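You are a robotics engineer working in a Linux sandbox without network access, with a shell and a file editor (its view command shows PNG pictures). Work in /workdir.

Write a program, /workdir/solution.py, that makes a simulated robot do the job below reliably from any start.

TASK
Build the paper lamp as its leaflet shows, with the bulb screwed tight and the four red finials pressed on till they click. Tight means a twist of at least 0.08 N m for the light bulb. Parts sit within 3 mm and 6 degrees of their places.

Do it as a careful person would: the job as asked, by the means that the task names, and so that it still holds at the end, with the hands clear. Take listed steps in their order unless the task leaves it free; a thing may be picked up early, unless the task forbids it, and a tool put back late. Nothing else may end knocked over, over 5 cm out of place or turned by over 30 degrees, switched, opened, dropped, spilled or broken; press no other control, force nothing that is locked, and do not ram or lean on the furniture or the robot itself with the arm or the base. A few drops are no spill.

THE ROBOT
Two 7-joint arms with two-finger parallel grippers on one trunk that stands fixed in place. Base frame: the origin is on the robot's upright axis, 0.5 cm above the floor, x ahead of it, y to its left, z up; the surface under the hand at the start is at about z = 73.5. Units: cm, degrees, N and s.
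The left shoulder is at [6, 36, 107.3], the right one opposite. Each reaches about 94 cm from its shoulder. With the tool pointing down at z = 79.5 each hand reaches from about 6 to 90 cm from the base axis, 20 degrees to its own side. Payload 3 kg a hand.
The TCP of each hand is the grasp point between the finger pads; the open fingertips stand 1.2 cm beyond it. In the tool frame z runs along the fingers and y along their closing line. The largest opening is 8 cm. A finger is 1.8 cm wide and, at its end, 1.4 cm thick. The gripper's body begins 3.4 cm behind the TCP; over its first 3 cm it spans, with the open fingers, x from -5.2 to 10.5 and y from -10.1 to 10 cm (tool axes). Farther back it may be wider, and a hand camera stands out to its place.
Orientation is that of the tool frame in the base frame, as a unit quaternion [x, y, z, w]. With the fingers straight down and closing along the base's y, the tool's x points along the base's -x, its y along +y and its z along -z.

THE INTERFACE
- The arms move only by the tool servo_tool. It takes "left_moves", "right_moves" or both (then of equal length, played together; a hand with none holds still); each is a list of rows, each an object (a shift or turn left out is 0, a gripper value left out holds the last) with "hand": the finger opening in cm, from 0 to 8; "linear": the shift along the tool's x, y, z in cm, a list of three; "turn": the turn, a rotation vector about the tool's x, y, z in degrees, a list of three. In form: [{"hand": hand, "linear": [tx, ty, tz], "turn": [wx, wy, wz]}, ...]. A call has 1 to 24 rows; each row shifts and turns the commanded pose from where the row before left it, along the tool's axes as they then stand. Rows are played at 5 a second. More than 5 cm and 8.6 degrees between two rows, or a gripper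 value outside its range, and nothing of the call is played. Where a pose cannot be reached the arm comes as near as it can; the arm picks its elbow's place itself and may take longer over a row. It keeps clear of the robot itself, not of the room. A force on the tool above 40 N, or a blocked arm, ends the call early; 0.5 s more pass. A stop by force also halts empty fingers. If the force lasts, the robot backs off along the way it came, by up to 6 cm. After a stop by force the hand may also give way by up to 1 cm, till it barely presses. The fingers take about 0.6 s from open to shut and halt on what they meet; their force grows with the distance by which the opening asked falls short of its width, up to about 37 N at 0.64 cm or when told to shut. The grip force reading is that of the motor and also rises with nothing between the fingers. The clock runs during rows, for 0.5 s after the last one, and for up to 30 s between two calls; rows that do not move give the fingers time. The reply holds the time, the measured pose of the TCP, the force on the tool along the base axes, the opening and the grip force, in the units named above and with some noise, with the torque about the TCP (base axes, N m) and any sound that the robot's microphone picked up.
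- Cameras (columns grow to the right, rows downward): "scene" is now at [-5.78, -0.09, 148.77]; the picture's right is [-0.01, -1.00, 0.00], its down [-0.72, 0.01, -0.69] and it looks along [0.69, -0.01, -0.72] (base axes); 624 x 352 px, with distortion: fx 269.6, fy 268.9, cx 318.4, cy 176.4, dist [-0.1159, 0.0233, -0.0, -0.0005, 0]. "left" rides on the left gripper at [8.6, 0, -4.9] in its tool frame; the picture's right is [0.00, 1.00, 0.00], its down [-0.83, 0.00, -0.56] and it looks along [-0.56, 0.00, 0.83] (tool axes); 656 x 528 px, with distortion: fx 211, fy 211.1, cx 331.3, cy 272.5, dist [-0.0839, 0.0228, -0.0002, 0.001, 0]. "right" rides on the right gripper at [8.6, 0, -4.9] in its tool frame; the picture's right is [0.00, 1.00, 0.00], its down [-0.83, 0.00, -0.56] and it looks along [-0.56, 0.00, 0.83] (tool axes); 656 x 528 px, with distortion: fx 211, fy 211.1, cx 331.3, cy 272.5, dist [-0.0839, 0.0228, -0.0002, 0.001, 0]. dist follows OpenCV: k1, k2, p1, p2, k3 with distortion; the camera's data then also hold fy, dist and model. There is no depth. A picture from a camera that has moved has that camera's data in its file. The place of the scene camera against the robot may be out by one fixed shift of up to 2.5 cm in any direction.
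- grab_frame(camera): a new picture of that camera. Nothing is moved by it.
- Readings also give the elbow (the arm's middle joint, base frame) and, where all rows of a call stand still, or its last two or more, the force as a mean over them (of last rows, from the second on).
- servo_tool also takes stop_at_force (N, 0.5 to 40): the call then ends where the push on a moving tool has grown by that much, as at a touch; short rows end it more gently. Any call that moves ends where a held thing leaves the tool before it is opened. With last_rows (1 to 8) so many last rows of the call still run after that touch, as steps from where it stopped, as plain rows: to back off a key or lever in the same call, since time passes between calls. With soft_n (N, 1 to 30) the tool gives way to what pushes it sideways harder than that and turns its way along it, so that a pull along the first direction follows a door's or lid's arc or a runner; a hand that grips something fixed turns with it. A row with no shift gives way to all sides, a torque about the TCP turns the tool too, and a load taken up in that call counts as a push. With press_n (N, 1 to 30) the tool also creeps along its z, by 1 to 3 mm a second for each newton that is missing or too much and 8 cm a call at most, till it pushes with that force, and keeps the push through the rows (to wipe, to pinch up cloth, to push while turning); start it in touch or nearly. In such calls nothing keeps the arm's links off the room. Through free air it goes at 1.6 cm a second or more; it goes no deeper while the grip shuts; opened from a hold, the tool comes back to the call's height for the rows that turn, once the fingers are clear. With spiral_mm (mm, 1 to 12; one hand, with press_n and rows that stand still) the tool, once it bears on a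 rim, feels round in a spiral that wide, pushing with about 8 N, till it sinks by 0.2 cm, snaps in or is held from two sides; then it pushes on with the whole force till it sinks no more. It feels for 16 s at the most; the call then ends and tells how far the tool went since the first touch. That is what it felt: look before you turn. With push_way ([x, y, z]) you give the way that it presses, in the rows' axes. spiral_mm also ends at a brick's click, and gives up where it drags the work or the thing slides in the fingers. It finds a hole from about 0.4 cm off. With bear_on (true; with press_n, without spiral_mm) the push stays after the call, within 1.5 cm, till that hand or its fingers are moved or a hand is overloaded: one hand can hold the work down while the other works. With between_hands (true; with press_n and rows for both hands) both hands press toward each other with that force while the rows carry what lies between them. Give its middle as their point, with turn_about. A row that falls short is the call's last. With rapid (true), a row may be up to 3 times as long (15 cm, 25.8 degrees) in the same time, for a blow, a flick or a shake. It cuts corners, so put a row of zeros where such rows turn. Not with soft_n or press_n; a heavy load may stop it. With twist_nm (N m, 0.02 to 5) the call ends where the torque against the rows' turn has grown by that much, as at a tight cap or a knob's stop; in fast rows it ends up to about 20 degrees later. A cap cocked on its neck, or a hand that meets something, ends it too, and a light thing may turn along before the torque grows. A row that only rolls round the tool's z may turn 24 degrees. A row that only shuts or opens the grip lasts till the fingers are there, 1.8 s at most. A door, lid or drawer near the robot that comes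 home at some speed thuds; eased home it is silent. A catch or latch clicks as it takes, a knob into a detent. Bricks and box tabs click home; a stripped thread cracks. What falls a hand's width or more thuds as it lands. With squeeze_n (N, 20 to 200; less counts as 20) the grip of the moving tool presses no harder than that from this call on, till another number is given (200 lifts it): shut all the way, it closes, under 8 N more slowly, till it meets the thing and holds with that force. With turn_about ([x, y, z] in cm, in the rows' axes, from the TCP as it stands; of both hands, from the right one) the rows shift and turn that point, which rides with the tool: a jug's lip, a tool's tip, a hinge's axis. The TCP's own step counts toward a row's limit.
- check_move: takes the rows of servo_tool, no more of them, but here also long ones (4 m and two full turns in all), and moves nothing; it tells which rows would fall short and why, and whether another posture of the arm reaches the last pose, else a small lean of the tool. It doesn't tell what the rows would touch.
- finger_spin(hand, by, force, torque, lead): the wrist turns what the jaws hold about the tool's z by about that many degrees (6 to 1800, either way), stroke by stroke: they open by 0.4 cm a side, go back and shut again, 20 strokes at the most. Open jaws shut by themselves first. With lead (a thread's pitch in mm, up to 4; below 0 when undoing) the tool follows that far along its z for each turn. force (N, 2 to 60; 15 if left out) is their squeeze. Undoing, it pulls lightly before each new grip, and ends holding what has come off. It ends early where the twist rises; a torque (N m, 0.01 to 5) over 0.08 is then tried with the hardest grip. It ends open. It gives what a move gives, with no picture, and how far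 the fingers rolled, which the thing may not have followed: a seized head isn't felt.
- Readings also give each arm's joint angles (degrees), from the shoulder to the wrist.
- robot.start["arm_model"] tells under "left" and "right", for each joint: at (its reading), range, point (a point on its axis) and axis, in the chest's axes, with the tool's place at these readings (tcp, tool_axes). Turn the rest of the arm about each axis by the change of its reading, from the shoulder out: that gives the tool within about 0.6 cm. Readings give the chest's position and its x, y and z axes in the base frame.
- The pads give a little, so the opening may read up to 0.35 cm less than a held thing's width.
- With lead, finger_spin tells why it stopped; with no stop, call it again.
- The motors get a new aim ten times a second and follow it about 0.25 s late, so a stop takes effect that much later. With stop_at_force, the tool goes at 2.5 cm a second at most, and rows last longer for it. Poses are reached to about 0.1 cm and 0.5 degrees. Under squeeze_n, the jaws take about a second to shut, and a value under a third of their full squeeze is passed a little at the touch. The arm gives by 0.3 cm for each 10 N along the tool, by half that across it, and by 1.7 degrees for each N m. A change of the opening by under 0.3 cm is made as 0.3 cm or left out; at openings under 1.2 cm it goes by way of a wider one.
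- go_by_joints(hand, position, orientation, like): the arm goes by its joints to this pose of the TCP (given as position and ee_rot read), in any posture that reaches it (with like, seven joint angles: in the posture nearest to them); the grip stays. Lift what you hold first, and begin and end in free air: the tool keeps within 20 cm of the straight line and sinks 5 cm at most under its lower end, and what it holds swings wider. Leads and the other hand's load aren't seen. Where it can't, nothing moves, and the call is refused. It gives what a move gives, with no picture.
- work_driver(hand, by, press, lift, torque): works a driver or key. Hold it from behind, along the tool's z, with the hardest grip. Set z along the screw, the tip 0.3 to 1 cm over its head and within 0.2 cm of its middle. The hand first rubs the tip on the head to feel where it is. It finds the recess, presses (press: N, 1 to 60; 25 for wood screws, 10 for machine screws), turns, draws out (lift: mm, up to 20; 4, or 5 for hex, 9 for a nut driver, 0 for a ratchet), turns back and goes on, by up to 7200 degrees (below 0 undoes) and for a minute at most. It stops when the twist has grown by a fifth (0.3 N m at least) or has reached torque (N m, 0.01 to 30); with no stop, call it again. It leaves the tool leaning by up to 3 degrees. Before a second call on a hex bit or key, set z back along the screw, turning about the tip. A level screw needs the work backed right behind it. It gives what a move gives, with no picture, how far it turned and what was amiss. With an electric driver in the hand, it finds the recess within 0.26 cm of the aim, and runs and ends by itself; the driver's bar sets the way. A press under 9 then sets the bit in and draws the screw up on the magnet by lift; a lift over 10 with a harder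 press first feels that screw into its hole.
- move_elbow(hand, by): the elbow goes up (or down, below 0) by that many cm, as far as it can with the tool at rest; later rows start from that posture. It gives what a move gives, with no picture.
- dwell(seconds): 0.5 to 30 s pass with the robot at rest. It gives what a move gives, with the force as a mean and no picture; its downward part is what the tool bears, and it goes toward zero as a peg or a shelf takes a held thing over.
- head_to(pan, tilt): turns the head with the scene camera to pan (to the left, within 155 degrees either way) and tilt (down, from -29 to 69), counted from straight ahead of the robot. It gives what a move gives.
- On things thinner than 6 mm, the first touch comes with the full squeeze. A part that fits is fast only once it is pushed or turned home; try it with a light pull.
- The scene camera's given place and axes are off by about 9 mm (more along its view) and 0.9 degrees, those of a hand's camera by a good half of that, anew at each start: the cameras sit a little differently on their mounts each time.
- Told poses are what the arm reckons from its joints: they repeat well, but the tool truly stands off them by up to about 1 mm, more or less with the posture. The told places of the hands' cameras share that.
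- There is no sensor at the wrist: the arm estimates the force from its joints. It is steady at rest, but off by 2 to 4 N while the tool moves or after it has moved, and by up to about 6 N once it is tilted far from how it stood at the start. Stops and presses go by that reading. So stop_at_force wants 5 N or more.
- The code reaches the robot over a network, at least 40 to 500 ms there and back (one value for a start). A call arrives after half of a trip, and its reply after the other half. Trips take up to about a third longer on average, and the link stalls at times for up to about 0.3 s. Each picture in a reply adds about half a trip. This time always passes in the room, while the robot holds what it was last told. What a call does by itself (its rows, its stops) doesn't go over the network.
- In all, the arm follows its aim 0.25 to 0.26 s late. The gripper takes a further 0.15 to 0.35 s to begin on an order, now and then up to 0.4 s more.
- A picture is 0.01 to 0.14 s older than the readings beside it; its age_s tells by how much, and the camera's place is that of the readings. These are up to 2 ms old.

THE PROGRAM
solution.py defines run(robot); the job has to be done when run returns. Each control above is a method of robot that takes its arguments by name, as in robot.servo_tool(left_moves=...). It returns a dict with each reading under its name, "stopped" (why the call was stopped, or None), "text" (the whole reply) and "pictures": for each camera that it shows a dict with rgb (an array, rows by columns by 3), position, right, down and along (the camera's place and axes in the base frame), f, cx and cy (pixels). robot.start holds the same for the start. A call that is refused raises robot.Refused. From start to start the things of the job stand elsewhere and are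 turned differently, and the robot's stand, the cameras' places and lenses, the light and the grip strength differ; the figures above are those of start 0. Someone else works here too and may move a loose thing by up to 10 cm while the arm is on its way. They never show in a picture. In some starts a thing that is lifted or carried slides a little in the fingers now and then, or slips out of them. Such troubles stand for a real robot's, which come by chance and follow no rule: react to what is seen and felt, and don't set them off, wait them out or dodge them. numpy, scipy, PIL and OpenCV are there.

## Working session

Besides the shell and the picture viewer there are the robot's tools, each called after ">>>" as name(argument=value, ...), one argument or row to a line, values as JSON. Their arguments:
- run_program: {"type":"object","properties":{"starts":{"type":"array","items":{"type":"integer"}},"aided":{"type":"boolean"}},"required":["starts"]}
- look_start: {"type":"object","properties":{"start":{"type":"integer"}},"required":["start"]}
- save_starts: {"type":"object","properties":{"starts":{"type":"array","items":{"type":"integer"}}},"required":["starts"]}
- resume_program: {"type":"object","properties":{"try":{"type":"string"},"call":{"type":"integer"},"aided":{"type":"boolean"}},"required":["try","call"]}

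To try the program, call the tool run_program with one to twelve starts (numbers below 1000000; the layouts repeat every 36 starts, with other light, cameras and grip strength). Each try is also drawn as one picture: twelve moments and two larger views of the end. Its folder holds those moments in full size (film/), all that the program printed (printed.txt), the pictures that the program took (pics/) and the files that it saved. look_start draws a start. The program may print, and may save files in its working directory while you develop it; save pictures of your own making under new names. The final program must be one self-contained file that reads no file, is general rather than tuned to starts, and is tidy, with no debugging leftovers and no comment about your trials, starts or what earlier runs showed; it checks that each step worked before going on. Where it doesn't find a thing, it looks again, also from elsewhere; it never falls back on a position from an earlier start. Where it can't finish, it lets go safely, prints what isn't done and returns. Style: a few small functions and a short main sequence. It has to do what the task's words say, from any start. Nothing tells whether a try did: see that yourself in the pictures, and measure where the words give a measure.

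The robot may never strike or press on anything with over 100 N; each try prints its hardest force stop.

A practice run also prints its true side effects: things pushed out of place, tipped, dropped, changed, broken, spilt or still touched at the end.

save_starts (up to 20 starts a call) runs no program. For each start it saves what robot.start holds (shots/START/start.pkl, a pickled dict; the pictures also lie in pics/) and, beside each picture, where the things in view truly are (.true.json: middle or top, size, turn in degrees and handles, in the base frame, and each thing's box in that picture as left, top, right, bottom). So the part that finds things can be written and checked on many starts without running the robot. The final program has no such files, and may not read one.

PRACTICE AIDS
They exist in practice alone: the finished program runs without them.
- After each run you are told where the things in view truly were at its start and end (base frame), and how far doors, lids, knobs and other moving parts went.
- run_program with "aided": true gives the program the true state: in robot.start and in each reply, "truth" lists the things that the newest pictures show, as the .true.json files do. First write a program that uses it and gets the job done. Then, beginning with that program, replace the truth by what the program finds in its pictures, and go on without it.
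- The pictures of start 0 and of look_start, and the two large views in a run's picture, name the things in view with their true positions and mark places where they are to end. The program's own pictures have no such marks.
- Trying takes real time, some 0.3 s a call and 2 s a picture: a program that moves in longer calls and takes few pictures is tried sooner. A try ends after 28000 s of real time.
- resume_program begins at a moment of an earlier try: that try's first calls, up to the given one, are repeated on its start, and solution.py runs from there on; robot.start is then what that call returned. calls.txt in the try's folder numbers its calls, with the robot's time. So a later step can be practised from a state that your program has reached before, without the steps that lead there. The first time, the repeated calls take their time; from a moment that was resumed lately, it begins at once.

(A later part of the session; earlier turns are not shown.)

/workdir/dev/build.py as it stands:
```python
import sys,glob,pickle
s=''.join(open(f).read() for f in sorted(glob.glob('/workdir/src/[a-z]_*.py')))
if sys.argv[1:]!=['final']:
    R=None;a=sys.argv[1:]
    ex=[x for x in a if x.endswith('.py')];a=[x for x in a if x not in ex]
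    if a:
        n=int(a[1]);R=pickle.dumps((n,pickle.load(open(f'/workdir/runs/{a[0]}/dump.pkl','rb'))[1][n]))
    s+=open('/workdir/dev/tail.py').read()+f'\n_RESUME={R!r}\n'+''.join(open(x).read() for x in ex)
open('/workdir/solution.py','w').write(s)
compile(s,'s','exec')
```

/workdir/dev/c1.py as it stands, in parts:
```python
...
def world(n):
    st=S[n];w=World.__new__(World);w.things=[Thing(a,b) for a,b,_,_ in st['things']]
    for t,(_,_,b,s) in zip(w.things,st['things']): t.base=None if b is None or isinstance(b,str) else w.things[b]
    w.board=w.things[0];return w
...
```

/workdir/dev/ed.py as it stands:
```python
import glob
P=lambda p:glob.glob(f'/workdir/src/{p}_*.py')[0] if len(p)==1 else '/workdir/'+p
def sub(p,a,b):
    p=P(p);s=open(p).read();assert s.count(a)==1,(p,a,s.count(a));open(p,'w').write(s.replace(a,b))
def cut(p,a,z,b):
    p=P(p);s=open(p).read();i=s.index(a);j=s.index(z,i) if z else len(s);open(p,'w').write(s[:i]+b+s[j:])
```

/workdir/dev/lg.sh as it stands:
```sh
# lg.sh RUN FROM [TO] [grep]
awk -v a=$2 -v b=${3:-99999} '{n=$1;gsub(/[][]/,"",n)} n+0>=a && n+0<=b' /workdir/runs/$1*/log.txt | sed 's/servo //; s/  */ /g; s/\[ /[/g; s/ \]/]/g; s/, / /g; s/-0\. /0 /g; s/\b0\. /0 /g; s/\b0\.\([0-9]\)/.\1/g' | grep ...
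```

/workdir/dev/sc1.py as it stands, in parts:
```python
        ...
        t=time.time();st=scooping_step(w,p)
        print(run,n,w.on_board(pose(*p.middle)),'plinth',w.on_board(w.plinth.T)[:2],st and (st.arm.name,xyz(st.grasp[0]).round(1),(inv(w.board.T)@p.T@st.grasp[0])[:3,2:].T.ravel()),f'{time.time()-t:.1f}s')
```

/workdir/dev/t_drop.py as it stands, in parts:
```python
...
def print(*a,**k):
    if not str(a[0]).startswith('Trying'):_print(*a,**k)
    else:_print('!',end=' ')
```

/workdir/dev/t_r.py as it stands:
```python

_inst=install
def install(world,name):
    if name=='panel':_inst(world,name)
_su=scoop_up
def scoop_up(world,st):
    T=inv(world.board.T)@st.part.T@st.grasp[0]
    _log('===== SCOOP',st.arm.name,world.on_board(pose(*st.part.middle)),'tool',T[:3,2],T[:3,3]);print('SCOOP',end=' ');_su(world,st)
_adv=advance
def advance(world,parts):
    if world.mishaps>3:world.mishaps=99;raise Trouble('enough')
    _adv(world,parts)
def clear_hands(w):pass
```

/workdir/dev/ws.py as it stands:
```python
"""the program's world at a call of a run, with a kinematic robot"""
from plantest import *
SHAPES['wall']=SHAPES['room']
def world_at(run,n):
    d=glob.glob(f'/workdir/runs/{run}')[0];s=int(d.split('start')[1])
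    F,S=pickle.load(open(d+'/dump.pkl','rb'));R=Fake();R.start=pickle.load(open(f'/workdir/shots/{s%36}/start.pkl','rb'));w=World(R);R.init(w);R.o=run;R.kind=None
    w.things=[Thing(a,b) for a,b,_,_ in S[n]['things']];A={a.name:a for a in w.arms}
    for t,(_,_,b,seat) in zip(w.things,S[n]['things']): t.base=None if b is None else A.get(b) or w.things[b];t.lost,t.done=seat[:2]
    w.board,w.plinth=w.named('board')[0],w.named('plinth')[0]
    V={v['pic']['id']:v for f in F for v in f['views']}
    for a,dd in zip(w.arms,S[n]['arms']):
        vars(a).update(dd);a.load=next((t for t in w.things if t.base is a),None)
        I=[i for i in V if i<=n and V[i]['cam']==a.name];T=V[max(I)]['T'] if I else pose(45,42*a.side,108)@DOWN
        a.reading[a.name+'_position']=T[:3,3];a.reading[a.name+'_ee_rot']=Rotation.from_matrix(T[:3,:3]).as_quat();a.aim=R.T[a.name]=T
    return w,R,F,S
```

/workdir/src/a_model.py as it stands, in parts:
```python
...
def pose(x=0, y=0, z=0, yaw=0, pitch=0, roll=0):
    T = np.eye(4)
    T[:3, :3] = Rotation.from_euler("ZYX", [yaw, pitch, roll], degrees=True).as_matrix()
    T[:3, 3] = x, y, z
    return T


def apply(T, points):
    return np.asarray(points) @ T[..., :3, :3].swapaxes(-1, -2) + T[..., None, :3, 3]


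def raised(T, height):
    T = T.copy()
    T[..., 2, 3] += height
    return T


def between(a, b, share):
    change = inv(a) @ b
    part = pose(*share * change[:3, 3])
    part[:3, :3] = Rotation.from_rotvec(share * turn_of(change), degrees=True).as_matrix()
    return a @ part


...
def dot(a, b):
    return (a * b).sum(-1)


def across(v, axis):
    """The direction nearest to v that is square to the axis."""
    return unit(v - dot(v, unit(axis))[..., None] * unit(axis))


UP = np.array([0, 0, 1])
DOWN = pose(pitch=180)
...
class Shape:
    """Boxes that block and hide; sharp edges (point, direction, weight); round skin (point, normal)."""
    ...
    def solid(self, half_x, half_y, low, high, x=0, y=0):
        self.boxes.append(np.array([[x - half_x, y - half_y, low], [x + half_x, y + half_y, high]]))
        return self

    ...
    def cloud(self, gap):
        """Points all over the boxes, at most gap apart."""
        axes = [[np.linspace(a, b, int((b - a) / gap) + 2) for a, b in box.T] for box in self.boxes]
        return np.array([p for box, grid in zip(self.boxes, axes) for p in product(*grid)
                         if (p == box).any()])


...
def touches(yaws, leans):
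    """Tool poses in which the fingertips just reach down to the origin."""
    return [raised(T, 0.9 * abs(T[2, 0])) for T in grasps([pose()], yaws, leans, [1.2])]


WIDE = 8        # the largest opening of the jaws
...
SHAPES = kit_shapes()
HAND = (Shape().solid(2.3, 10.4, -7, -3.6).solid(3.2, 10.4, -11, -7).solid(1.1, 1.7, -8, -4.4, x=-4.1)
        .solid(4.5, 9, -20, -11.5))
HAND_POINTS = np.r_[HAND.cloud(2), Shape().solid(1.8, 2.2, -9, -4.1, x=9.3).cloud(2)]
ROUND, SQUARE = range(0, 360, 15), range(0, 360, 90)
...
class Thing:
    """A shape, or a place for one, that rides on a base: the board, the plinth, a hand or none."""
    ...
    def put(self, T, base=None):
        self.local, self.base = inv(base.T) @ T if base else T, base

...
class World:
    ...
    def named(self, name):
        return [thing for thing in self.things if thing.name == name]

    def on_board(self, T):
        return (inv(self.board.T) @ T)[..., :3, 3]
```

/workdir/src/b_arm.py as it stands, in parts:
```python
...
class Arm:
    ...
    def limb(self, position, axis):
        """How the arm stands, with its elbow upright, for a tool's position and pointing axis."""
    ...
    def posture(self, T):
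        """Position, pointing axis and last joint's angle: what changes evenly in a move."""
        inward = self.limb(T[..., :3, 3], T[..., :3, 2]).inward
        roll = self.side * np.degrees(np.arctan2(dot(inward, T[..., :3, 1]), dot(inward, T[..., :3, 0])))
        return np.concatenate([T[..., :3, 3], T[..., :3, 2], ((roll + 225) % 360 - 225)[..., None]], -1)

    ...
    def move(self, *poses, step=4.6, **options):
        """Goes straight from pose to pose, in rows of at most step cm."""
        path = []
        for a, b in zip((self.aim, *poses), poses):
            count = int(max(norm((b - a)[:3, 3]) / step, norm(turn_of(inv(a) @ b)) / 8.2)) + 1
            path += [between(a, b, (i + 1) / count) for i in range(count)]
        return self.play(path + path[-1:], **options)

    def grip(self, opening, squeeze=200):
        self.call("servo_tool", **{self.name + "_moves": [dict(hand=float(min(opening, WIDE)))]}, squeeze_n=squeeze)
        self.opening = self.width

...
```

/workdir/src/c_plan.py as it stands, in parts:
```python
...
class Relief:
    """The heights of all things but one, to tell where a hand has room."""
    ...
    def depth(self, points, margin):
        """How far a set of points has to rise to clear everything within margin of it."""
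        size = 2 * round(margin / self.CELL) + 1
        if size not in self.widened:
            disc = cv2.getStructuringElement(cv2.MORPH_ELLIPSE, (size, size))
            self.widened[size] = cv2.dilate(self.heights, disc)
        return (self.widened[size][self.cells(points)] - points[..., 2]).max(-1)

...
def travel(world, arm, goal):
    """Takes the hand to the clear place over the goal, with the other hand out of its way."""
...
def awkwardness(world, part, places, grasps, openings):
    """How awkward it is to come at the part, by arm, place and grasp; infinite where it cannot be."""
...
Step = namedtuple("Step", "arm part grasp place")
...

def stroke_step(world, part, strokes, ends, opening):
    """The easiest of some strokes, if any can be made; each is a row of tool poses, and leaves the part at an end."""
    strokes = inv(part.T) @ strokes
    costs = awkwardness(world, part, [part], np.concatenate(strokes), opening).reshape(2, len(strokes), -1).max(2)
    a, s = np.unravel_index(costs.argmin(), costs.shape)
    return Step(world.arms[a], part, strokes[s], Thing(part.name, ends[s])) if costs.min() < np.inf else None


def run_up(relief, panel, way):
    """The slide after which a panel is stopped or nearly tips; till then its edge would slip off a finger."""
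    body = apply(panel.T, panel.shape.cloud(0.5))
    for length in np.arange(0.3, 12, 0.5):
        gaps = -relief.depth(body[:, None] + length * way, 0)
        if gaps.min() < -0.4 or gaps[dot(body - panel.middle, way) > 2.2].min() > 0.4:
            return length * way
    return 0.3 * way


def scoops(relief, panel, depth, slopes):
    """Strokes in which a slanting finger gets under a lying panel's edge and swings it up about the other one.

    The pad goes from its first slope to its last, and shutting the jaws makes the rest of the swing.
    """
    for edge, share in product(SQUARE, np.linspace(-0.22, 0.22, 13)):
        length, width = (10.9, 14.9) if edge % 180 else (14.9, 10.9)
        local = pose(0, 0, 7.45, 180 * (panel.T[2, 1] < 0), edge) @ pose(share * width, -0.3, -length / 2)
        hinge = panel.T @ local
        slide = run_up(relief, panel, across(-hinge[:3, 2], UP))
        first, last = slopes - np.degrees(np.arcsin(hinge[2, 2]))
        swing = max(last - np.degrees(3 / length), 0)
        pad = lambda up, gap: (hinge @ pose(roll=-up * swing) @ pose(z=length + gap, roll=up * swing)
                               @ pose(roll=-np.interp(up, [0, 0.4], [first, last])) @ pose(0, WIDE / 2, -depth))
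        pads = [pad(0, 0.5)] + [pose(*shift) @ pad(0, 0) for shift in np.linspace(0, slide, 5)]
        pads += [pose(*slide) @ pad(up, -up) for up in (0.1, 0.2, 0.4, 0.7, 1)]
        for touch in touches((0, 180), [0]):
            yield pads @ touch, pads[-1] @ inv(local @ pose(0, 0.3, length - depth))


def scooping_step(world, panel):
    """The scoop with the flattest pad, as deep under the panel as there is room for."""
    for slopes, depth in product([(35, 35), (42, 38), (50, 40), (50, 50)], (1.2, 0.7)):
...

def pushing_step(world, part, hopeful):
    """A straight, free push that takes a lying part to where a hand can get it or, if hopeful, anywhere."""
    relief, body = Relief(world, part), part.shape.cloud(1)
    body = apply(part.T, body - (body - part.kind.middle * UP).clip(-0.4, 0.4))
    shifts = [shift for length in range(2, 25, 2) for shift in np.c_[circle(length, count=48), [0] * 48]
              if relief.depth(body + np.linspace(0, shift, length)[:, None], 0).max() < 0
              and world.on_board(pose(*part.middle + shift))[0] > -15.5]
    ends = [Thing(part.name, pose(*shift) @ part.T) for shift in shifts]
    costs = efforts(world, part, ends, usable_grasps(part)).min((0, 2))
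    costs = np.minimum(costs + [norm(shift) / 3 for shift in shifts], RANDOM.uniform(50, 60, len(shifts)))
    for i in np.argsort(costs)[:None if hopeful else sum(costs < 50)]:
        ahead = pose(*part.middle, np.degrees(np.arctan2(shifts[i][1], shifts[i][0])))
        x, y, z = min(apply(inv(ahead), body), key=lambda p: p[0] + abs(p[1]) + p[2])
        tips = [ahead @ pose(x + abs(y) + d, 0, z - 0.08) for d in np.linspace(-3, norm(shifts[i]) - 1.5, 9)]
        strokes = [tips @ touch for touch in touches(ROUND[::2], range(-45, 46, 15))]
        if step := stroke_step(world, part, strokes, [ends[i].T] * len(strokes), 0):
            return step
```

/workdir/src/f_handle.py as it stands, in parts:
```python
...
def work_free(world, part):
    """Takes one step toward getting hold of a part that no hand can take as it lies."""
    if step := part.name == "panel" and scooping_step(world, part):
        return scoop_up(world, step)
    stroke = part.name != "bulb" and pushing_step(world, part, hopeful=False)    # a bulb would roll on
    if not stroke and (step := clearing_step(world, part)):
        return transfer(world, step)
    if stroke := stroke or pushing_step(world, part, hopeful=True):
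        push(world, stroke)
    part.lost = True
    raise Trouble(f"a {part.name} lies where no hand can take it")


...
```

```bash
cd /workdir && sh dev/lg.sh 059 344 700 "SCOOP|SEARCH|TROUBLE|=====" | cut -c1-110; sh dev/lg.sh 059 344 700 | grep -A40 SCOOP | grep "held\|gap" | cut -c1-120; cat > dev/t_v.py <<'E'
def install(world,name):
    arm=world.arms[1];arm.grip(8)
    for i,(s,x) in enumerate([(50,0),(50,.7),(50,1.1),(50,1.5),(50,2.5),(50,-.7),(50,-1.1),(50,-1.5),(50,-2.5),(42,0),(38,0)]):
        T=min([world.board.T@pose(6+x,-24,0,roll=90-s)@pose(0,5.4,0)@t for t in touches((0,180),[0])],key=arm.strain)
        if abs(x)>1.6:T=world.board.T@pose(6+x,-31,0,15*np.sign(x))@inv(world.board.T@pose(6+x,-31))@T
        if not i:travel(world,arm,raised(T,3))
        arm.move(raised(T,2.2));arm.move(raised(T,-.5),step=.12,stop_at_force=5);h=arm.T[2,3]-T[2,3]
        print(s,x,f'tip {h:.2f} body {apply(inv(world.board.T)@arm.T,HAND_POINTS)[:,2].min():.2f}');arm.move(raised(T,2.2))
    raise KeyError
E
python3 dev/build.py 059_start244 537 dev/t_u.py dev/t_v.py
```

```text
[353] ===== fini@353r0/0* [-4.96 -28.11 .01] -> [-13.81 -13.4 0.] grasp [0 0 1.4 130. 0 0.]
[379] ===== SLIDE panel right [6. -22.17 1.82] -> [4. -22.26 1.82]
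[389] TROUBLE a panel lies where no hand can take it ['install' 'install' 'advance' 'advance' 'work_free']
[414] SEARCHED panel [3.49 -22.44 1.8] tilt90 err .0 true tilt 90
[414] ===== fini@414r15/15* [-6.79 -13.67 .02] -> [-11.9 16.21 0.] grasp [.1 -.2 2.3 110. -15. -0.]
[442] ===== SLIDE panel right [3.53 -22.44 1.83] -> [9.07 -11.8 1.83]
[456] TROUBLE a panel lies where no hand can take it ['install' 'install' 'advance' 'advance' 'work_free']
[481] SEARCHED panel [7.49 -11.44 1.43] tilt81 err .0 true tilt 99
[481] ===== SCOOP right [7.49 -11.44 1.43] tool [.01 .64 -.77] [6.2 -16.25 5.]
[511] ===== pane@511r3/0 [6. -16.41 -0.] -> [-16.88 .06 3.24] grasp [0 0 14.1 0 0 0.]
[494] fit#26 panel held 1 .61 [0 .01 -.23 .09 1.18 -.1]
[503] fit#27 panel held 4 .71 [.01 .01 -.17 .12 -2.27 .15]
[508] fit#30 panel held 1 .76 [0 0 -.01 .05 -.05 .1]
[520] fit#34 panel held 1 .68 [.01 .03 .05 .26 -.03 .13]
```

>>> resume_program(
  try="059_start244",
  call=537,
  aided=true,
)

```text
start 244: the program ran to its end; ended at 997 s after 39 calls; force stops 0; side effects: none; picture: runs/060_start244/film.png
truly, at the start (base frame, cm): lamp plinth middle [47.2, 5.1, 78.1], turned 8.0 degrees; grooved post middle [61.6, 42.5, 85.0], turned -77.0 degrees; grooved post middle [62.9, 36.5, 85.0], turned 13.0 degrees; grooved post middle [64.3, 30.4, 85.0], turned 13.0 degrees; grooved post middle [65.6, 24.4, 85.0], turned -77.0 degrees; paper panel middle [67.1, -7.2, 82.9], turned -167.0 degrees; paper panel middle [68.3, -12.7, 82.9], turned -167.0 degrees; paper panel middle [69.5, -18.2, 82.9], turned -167.0 degrees; paper panel middle [70.8, -23.6, 82.9], turned -167.0 degrees; top frame middle [49.0, 39.8, 76.1], turned -176.0 degrees; light bulb middle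 [57.7, 21.4, 76.9], turned -117.0 degrees; red finial middle [53.9, -6.9, 76.7], turned 129.0 degrees; red finial middle [59.2, 8.7, 76.7], turned 55.0 degrees; red finial middle [58.8, -20.7, 76.7], turned -5.0 degrees; blue work board middle [57.6, 7.8, 75.8], turned -77.0 degrees; paper lamp leaflet middle [89.4, 10.9, 87.8], turned -83.0 degrees
truly, at the end (base frame, cm): lamp plinth middle [47.2, 5.1, 78.1], turned 8.0 degrees; grooved post middle [40.2, 10.3, 86.7], turned -82.0 degrees; grooved post middle [42.0, -2.0, 86.7], turned 8.0 degrees; grooved post middle [52.5, 12.1, 86.7], turned -172.0 degrees; grooved post middle [54.2, -0.2, 86.7], turned 98.0 degrees; paper panel middle [53.4, 6.0, 86.2], turned 98.0 degrees; paper panel middle [48.1, -1.0, 86.2], turned -172.0 degrees; paper panel middle [46.4, 11.2, 86.2], turned -172.0 degrees; paper panel middle [45.8, 3.2, 94.0], turned -116.0 degrees; top frame middle [49.0, 39.8, 76.1], turned -176.0 degrees; light bulb middle [57.7, 21.4, 76.9], turned -117.0 degrees; red finial middle [42.3, 20.9, 76.7], turned -111.0 degrees; red finial middle [59.0, 8.9, 76.7], turned 60.0 degrees; red finial middle [47.1, -8.1, 76.7], turned -50.0 degrees; blue work board middle [57.6, 7.8, 75.8], turned -77.0 degrees; paper lamp leaflet middle [89.4, 10.9, 87.8], turned -83.0 degrees
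50 0 tip -0.00 body 0.47
50 0.7 tip 0.01 body 0.49
50 1.1 tip 0.01 body 0.48
50 1.5 tip 0.45 body 0.95
50 2.5 tip 0.54 body 0.99
50 -0.7 tip -0.00 body 0.43
50 -1.1 tip -0.01 body 0.48
50 -1.5 tip 0.48 body 0.98
50 -2.5 tip 0.46 body 0.98
42 0 tip 0.01 body -0.52
38 0 tip 0.23 body -0.74

EXC KeyError() ['run:1497', 'run:1418', 'install:1532']
END calls 576 clock 997 cpu 0
```

```bash
cd /workdir/dev && python3 - <<'E'
from ed import *
cut('a','HAND = (Shape()','HAND_POINTS','''HAND = (Shape().solid(2.3, 8.6, -5, -3.6).solid(1.7, 9.6, -5, -3.7).solid(2.3, 10.4, -7, -5)
        .solid(3.2, 10.4, -11, -7).solid(1.1, 1.7, -8, -4.4, x=-4.1).solid(4.5, 9, -20, -11.5))
''')
cut('c','def stroke_step','def pushing_step','''def stroke_step(world, part, strokes, ends, opening):
    """The easiest of some strokes, if any can be made; each is a row of tool poses, with the part's end pose."""
    strokes = inv(part.T) @ strokes
    costs = awkwardness(world, part, [part], np.concatenate(strokes), opening).reshape(2, len(strokes), -1).max(2)
    a, s = np.unravel_index(costs.argmin(), costs.shape)
    return Step(world.arms[a], part, strokes[s], Thing(part.name, ends[s])) if costs.min() < np.inf else None


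def run_up(relief, panel, way):
    """The slide after which a panel is stopped or nearly tips; till then its edge would slip off a finger."""
    body = apply(panel.T, panel.shape.cloud(0.5))
    for length in np.arange(0.3, 12, 0.5):
        gaps = -relief.depth(body[:, None] + length * way, 0)
        if gaps.min() < -0.4 or gaps[dot(body - panel.middle, way) > 2.2].min() > 0.4:
            return length


def scoops(relief, panel, depth, slopes):
    """Strokes in which a slanting finger gets under a lying panel's edge and swings it up about the other one.

    The pad goes from its first slope to its last, and shutting the jaws makes the rest of the swing.
    """
    for edge, length, width in zip(SQUARE, (14.9, 10.9) * 2, (10.9, 14.9) * 2):
        local = pose(0, 0, 7.45, 180 * (panel.T[2, 1] < 0), edge) @ pose(0, -0.3, -length / 2)
        hinge = panel.T @ local
        way, tilt = across(-hinge[:3, 2], UP), np.degrees(np.arcsin(0.999 * hinge[2, 2]))
        if slide := 0.3 if tilt > 6 else run_up(relief, panel, way):
            shifts = np.r_[-0.5, np.linspace(0, slide, 5), slide + np.array([0.1, 0.2, 0.4, 0.7, 1])]
            swings = (shifts - slide).clip(0) * max(slopes[1] - tilt - np.degrees(3 / length), 0)
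            slants = np.interp(shifts - slide, [0, 0.4], slopes) - tilt - swings
            pads = [pose(*shift * way) @ hinge @ pose(roll=-swing) @ pose(z=length, roll=-slant)
                    @ pose(0, WIDE / 2, -depth) for shift, swing, slant in zip(shifts, swings, slants)]
            end = pads[-1] @ inv(local @ pose(0, 0.3, length - depth))
            for x, touch in product(np.linspace(-0.2, 0.2, 7) * width, touches((0, 180), [0])):
                yield pads @ pose(x) @ touch, end


def scooping_step(world, part, place):
    """The scoop with the flattest and deepest pad that there is room for, if the part is a panel in that place."""
    for depth, *slopes in [(1.2, 38, 38), (1, 45, 40), (0.7, 50, 40), (0.7, 55, 40), (0.7, 55, 48)]:
        strokes = part.name == "panel" and list(scoops(Relief(world, part), place, depth, slopes))
        if step := strokes and stroke_step(world, part, *zip(*strokes), WIDE):
            return step


def tipped(relief, place):
    """The same place as a part comes to rest there, tilted so that its middle is lowest."""
    tilts = [pose(yaw=yaw, pitch=tilt) @ pose(yaw=-yaw) for tilt, yaw in product(range(0, 28, 3), ROUND)]
    T = pose(*place.middle) @ tilts @ pose(*-place.middle) @ place.T
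    depths = relief.depth(apply(T, place.shape.cloud(1)), 0)
    return Thing(place.name, raised(T, depths)[depths.argmin()])


''')
sub('c','''RANDOM.uniform(50, 60, len(shifts)))
    for i in np.argsort(costs)[:None if hopeful else sum(costs < 50)]:
''','''RANDOM.uniform(50, 60, len(shifts)))
    for i in np.argsort(costs):
        if not (hopeful or costs[i] < 50 or costs[i] < 52 and scooping_step(world, part, tipped(relief, ends[i]))):
            continue
''')
sub('f','part.name == "panel" and scooping_step(world, part)','scooping_step(world, part, part)')
E
cat > sc3.py <<'E'
from ws import *
for r,n in eval(sys.argv[1]):
    w,R,F,S=world_at(f'055_start{r}',n);p=[p for p in w.named('panel') if not p.seated][0];o=r
    def one():
        st=scooping_step(w,p,p)
        if not st:
            t=time.time();st=pushing_step(w,p,False)
            return (f"P{w.on_board(pose(*st.place.middle))[:2].round().astype(int)}" if st else '-')+f'({time.time()-t:.0f}s)'
        T=inv(w.board.T)@p.T@st.grasp;sl=np.degrees(np.arcsin(-T[[0,-1],2,2]))
        return f"{st.arm.name[0]}{np.degrees(np.arctan2(T[0,1,2],T[0,0,2])):.0f}:{sl[0]:.0f}/{sl[1]:.0f}+{norm((T[5]-T[1])[:3,3]):.0f}"
    t=time.time();print(o,one(),f'{time.time()-t:.1f}s')
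    for y in(-16,-22,-28,-34):
        o=f'y{y}'
        for x,a in((6,90),(5,80),(7,105),(6,50),(6,0)):
            p.put(w.board.T@pose(x,y,1.6,a)@p.kind.lying);o+=' '+one()
        print(o,flush=True)
E
export OMP_NUM_THREADS=1; timeout 550 python3 sc3.py "[(237,315),(244,351)]" > p1.txt 2>&1 & timeout 550 python3 sc3.py "[(238,306)]" > p2.txt 2>&1; wait; cat p1.txt p2.txt
```

```text
237 r92:50/40+6 0.4s
y-16 r90:50/40+1 r80:55/40+0 -(19s) -(19s) r90:50/40+0
y-22 r90:50/40+6 r80:55/40+6 r105:55/40+8 P[ 11 -31](10s) r90:50/40+6
y-28 r90:50/40+12 r80:50/40+0 P[  7 -38](4s) P[ 10 -33](5s) r90:50/40+12
y-34 r-90:55/48+0 r-100:55/48+0 r-75:55/48+0 -(0s) r90:50/40+0
244 r90:55/40+6 0.5s
y-16 r90:50/40+0 r80:55/48+1 P[  2 -19](6s) P[  6 -14](22s) r90:50/40+0
y-22 r90:50/40+6 r80:55/48+7 P[  9 -12](5s) P[  0 -21](7s) r90:50/40+6
y-28 r90:50/40+12 P[ 16 -16](2s) P[  8 -12](3s) P[ -6 -41](9s) r90:50/40+12
y-34 r-90:55/48+0 r-100:55/40+0 r-75:55/40+0 -(0s) r90:55/40+0
238 P[ 10 -26](3s) 3.8s
y-16 P[ 10 -17](27s) -(0s) -(0s) l50:50/40+0 P[ 10 -16](28s)
y-22 P[  0 -21](5s) P[  7 -34](9s) P[  4 -20](3s) P[  5 -18](3s) P[ 10 -35](11s)
y-28 P[  0 -23](4s) P[ 11 -29](4s) r105:55/40+11 P[  5 -32](3s) r180:50/40+2
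y-34 r-90:55/48+0 r170:50/40+2 P[  1 -24](6s) r140:50/40+3 r180:50/40+2
```

```bash
cd /workdir && python3 dev/build.py 055_start238 306 dev/t_r.py
```

```text
(no output)
```

>>> resume_program(
  try="055_start238",
  call=306,
  aided=true,
)

```text
start 238: the program ran to its end; ended at 908 s after 121 calls; force stops 0; side effects: none; picture: runs/061_start238/film.png
truly, at the start (base frame, cm): lamp plinth middle [49.3, 2.2, 76.6], turned -84.0 degrees; grooved post middle [53.2, 35.8, 83.5], turned -84.0 degrees; grooved post middle [53.8, 29.6, 83.5], turned 6.0 degrees; grooved post middle [54.5, 23.5, 83.5], turned 6.0 degrees; grooved post middle [55.2, 17.3, 83.5], turned -84.0 degrees; paper panel middle [53.0, -14.3, 81.4], turned -174.0 degrees; paper panel middle [53.6, -19.8, 81.4], turned -174.0 degrees; paper panel middle [54.2, -25.4, 81.4], turned -174.0 degrees; paper panel middle [54.8, -31.0, 81.4], turned -174.0 degrees; top frame middle [37.7, 38.5, 74.7], turned -109.0 degrees; light bulb middle [32.8, 6.5, 75.5], turned 156.0 degrees; red finial middle [43.1, -32.5, 75.2], turned 146.0 degrees; red finial middle [35.3, -8.2, 75.2], turned 94.0 degrees; red finial middle [35.9, -4.3, 75.2], turned 76.0 degrees; red finial middle [36.6, -24.9, 75.2], turned -6.0 degrees; paper lamp leaflet middle [76.7, 6.5, 86.3], turned -95.0 degrees
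truly, at the end (base frame, cm): lamp plinth middle [49.4, 2.2, 76.6], turned -84.0 degrees; grooved post middle [42.5, 7.7, 85.2], turned -84.0 degrees; grooved post middle [43.9, -4.7, 85.2], turned 6.0 degrees; grooved post middle [54.9, 9.0, 85.2], turned -172.0 degrees; grooved post middle [56.2, -3.3, 85.2], turned 97.0 degrees; paper panel middle [55.5, 2.9, 84.7], turned 96.0 degrees; paper panel middle [50.0, -3.9, 84.7], turned -174.0 degrees; paper panel middle [48.6, 8.3, 84.7], turned -174.0 degrees; paper panel middle [67.6, -36.0, 74.1], turned -144.0 degrees; top frame middle [37.7, 38.5, 74.7], turned -108.0 degrees; light bulb middle [32.0, 5.0, 75.5], turned -136.0 degrees; red finial middle [43.4, -32.5, 75.2], turned 147.0 degrees; red finial middle [35.4, -8.2, 75.2], turned 94.0 degrees; red finial middle [36.0, -4.3, 75.2], turned 76.0 degrees; red finial middle [36.8, -25.0, 75.2], turned -6.0 degrees; folded yellow t-shirt middle [53.3, -59.2, 74.1], turned -85.0 degrees
Trying again: a panel lies where no hand can take it.
Trying again: a panel lies where no hand can take it.
Trying again: a panel lies where no hand can take it.
Trying again: a panel lies where no hand can take it.
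Stopping: enough. Not done: panel, frame, finial.
END calls 427 clock 908 cpu 85
```

```bash
cd /workdir && sh dev/lg.sh 061 300 900 "SCOOP|SEARCH|TROUBLE|=====" | cut -c1-110
```

```text
[308] ===== SLIDE panel right [5.56 -22.16 1.85] -> [11.19 -41.36 1.85]
[319] TROUBLE a panel lies where no hand can take it ['install' 'install' 'advance' 'advance' 'work_free']
[337] SEARCHED panel [14.09 -39.88 .77] tilt79 err .1 true tilt 79
[337] ===== SLIDE panel right [14.09 -39.88 .77] -> [16.01 -39.31 .77]
[349] TROUBLE a panel lies where no hand can take it ['install' 'install' 'advance' 'advance' 'work_free']
[371] SEARCHED panel [16.31 -39.12 .73] tilt79 err .1 true tilt 79
[371] ===== SLIDE panel right [16.31 -39.12 .73] -> [25.63 -42.74 .73]
[386] TROUBLE a panel lies where no hand can take it ['install' 'install' 'advance' 'advance' 'work_free']
[414] SEARCHED panel [17.82 -39.93 .02] tilt85 err .1 true tilt 85
[414] ===== SLIDE panel right [17.82 -39.93 .02] -> [25.28 -42.82 .02]
[427] TROUBLE a panel lies where no hand can take it ['install' 'install' 'advance' 'advance' 'work_free']
[427] TROUBLE enough ['run' 'run' 'install' 'install' 'advance']
```

```bash
cd /workdir/dev && cat > k1.py <<'E'
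from ws import *
w,R,F,S=world_at('055_start238',306);a=w.arms[1]
for x,y in((40,-30),(53,-22),(53,-45),(65,-25)):
  for d in (90,60,-90):
    q=np.array([10.7,15.9,0,106.6,0,57.5,15.8]);T0=kin.fk('right',q)[0];o=f'{x},{y} d{d}'
    for s in np.linspace(0,1,12):q=kin.ik('right',q,between(T0,pose(x,y,79)@DOWN,s));q[2]=0
    for tilt in range(0,61,2):
        T=pose(x,y,79,d,-tilt)@pose(yaw=-d)@DOWN
        for _ in range(12):q[2]=0;q=kin.ik('right',q,T)
        if tilt in(30,40,50):
            P=kin.fk('right',q)[1];L=a.limb(T[:3,3],T[:3,2])
            o+=f" | {tilt}: b{L.bend:.2f} j5 {q[4]:.0f} j6 {q[5]:.0f} e{norm(L.elbow-P[3]):.1f} r{a.posture(T)[6]-q[6]:.0f}"
    print(o)
print(kin.AM['right']['range'])
E
python3 k1.py
```

```text
40,-30 d90 | 30: b0.27 j5 74 j6 31 e0.2 r5 | 40: b0.29 j5 75 j6 42 e0.1 r3 | 50: b0.33 j5 74 j6 52 e0.1 r3
40,-30 d60 | 30: b-0.13 j5 109 j6 24 e0.4 r10 | 40: b-0.21 j5 111 j6 36 e0.2 r5 | 50: b-0.25 j5 110 j6 47 e0.1 r3
40,-30 d-90 | 30: b0.50 j5 -54 j6 36 e0.1 r-2 | 40: b0.56 j5 -55 j6 47 e0.1 r-2 | 50: b0.59 j5 -54 j6 57 e0.1 r-1
53,-22 d90 | 30: b0.34 j5 66 j6 32 e0.2 r5 | 40: b0.30 j5 73 j6 42 e0.1 r4 | 50: b0.26 j5 77 j6 52 e0.1 r3
53,-22 d60 | 30: b-0.01 j5 97 j6 20 e0.4 r16 | 40: b-0.15 j5 109 j6 29 e0.3 r8 | 50: b-0.27 j5 115 j6 41 e0.2 r4
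53,-22 d-90 | 30: b0.68 j5 -40 j6 46 e0.1 r-1 | 40: b0.70 j5 -44 j6 56 e0.1 r-1 | 50: b0.70 j5 -46 j6 67 e0.1 r-1
53,-45 d90 | 30: b0.62 j5 45 j6 43 e0.1 r2 | 40: b0.64 j5 49 j6 53 e0.1 r1 | 50: b0.64 j5 51 j6 63 e0.1 r1
53,-45 d60 | 30: b0.30 j5 70 j6 31 e0.2 r5 | 40: b0.25 j5 77 j6 40 e0.1 r4 | 50: b0.21 j5 81 j6 50 e0.1 r3
53,-45 d-90 | 30: b0.40 j5 -62 j6 34 e0.2 r-4 | 40: b0.37 j5 -68 j6 44 e0.1 r-3 | 50: b0.35 j5 -72 j6 54 e0.1 r-2
65,-25 d90 | 30: b0.54 j5 51 j6 40 e0.1 r2 | 40: b0.48 j5 60 j6 48 e0.1 r2 | 50: b0.43 j5 66 j6 57 e0.1 r2
65,-25 d60 | 30: b0.22 j5 73 j6 23 e0.4 r10 | 40: b0.08 j5 89 j6 31 e0.2 r8 | 50: b-0.05 j5 99 j6 40 e0.2 r5
65,-25 d-90 | 30: b0.73 j5 -38 j6 51 e0.1 r-1 | 40: b0.72 j5 -44 j6 61 e0.1 r-1 | 50: b0.68 j5 -49 j6 70 e0.1 r-1
[[-164.0, 164.0], [-99.0, 99.0], [-164.0, 164.0], [6.0, 174.0], [-164.0, 164.0], [-33.0, 179.0], [-209.0, 119.0]]
```

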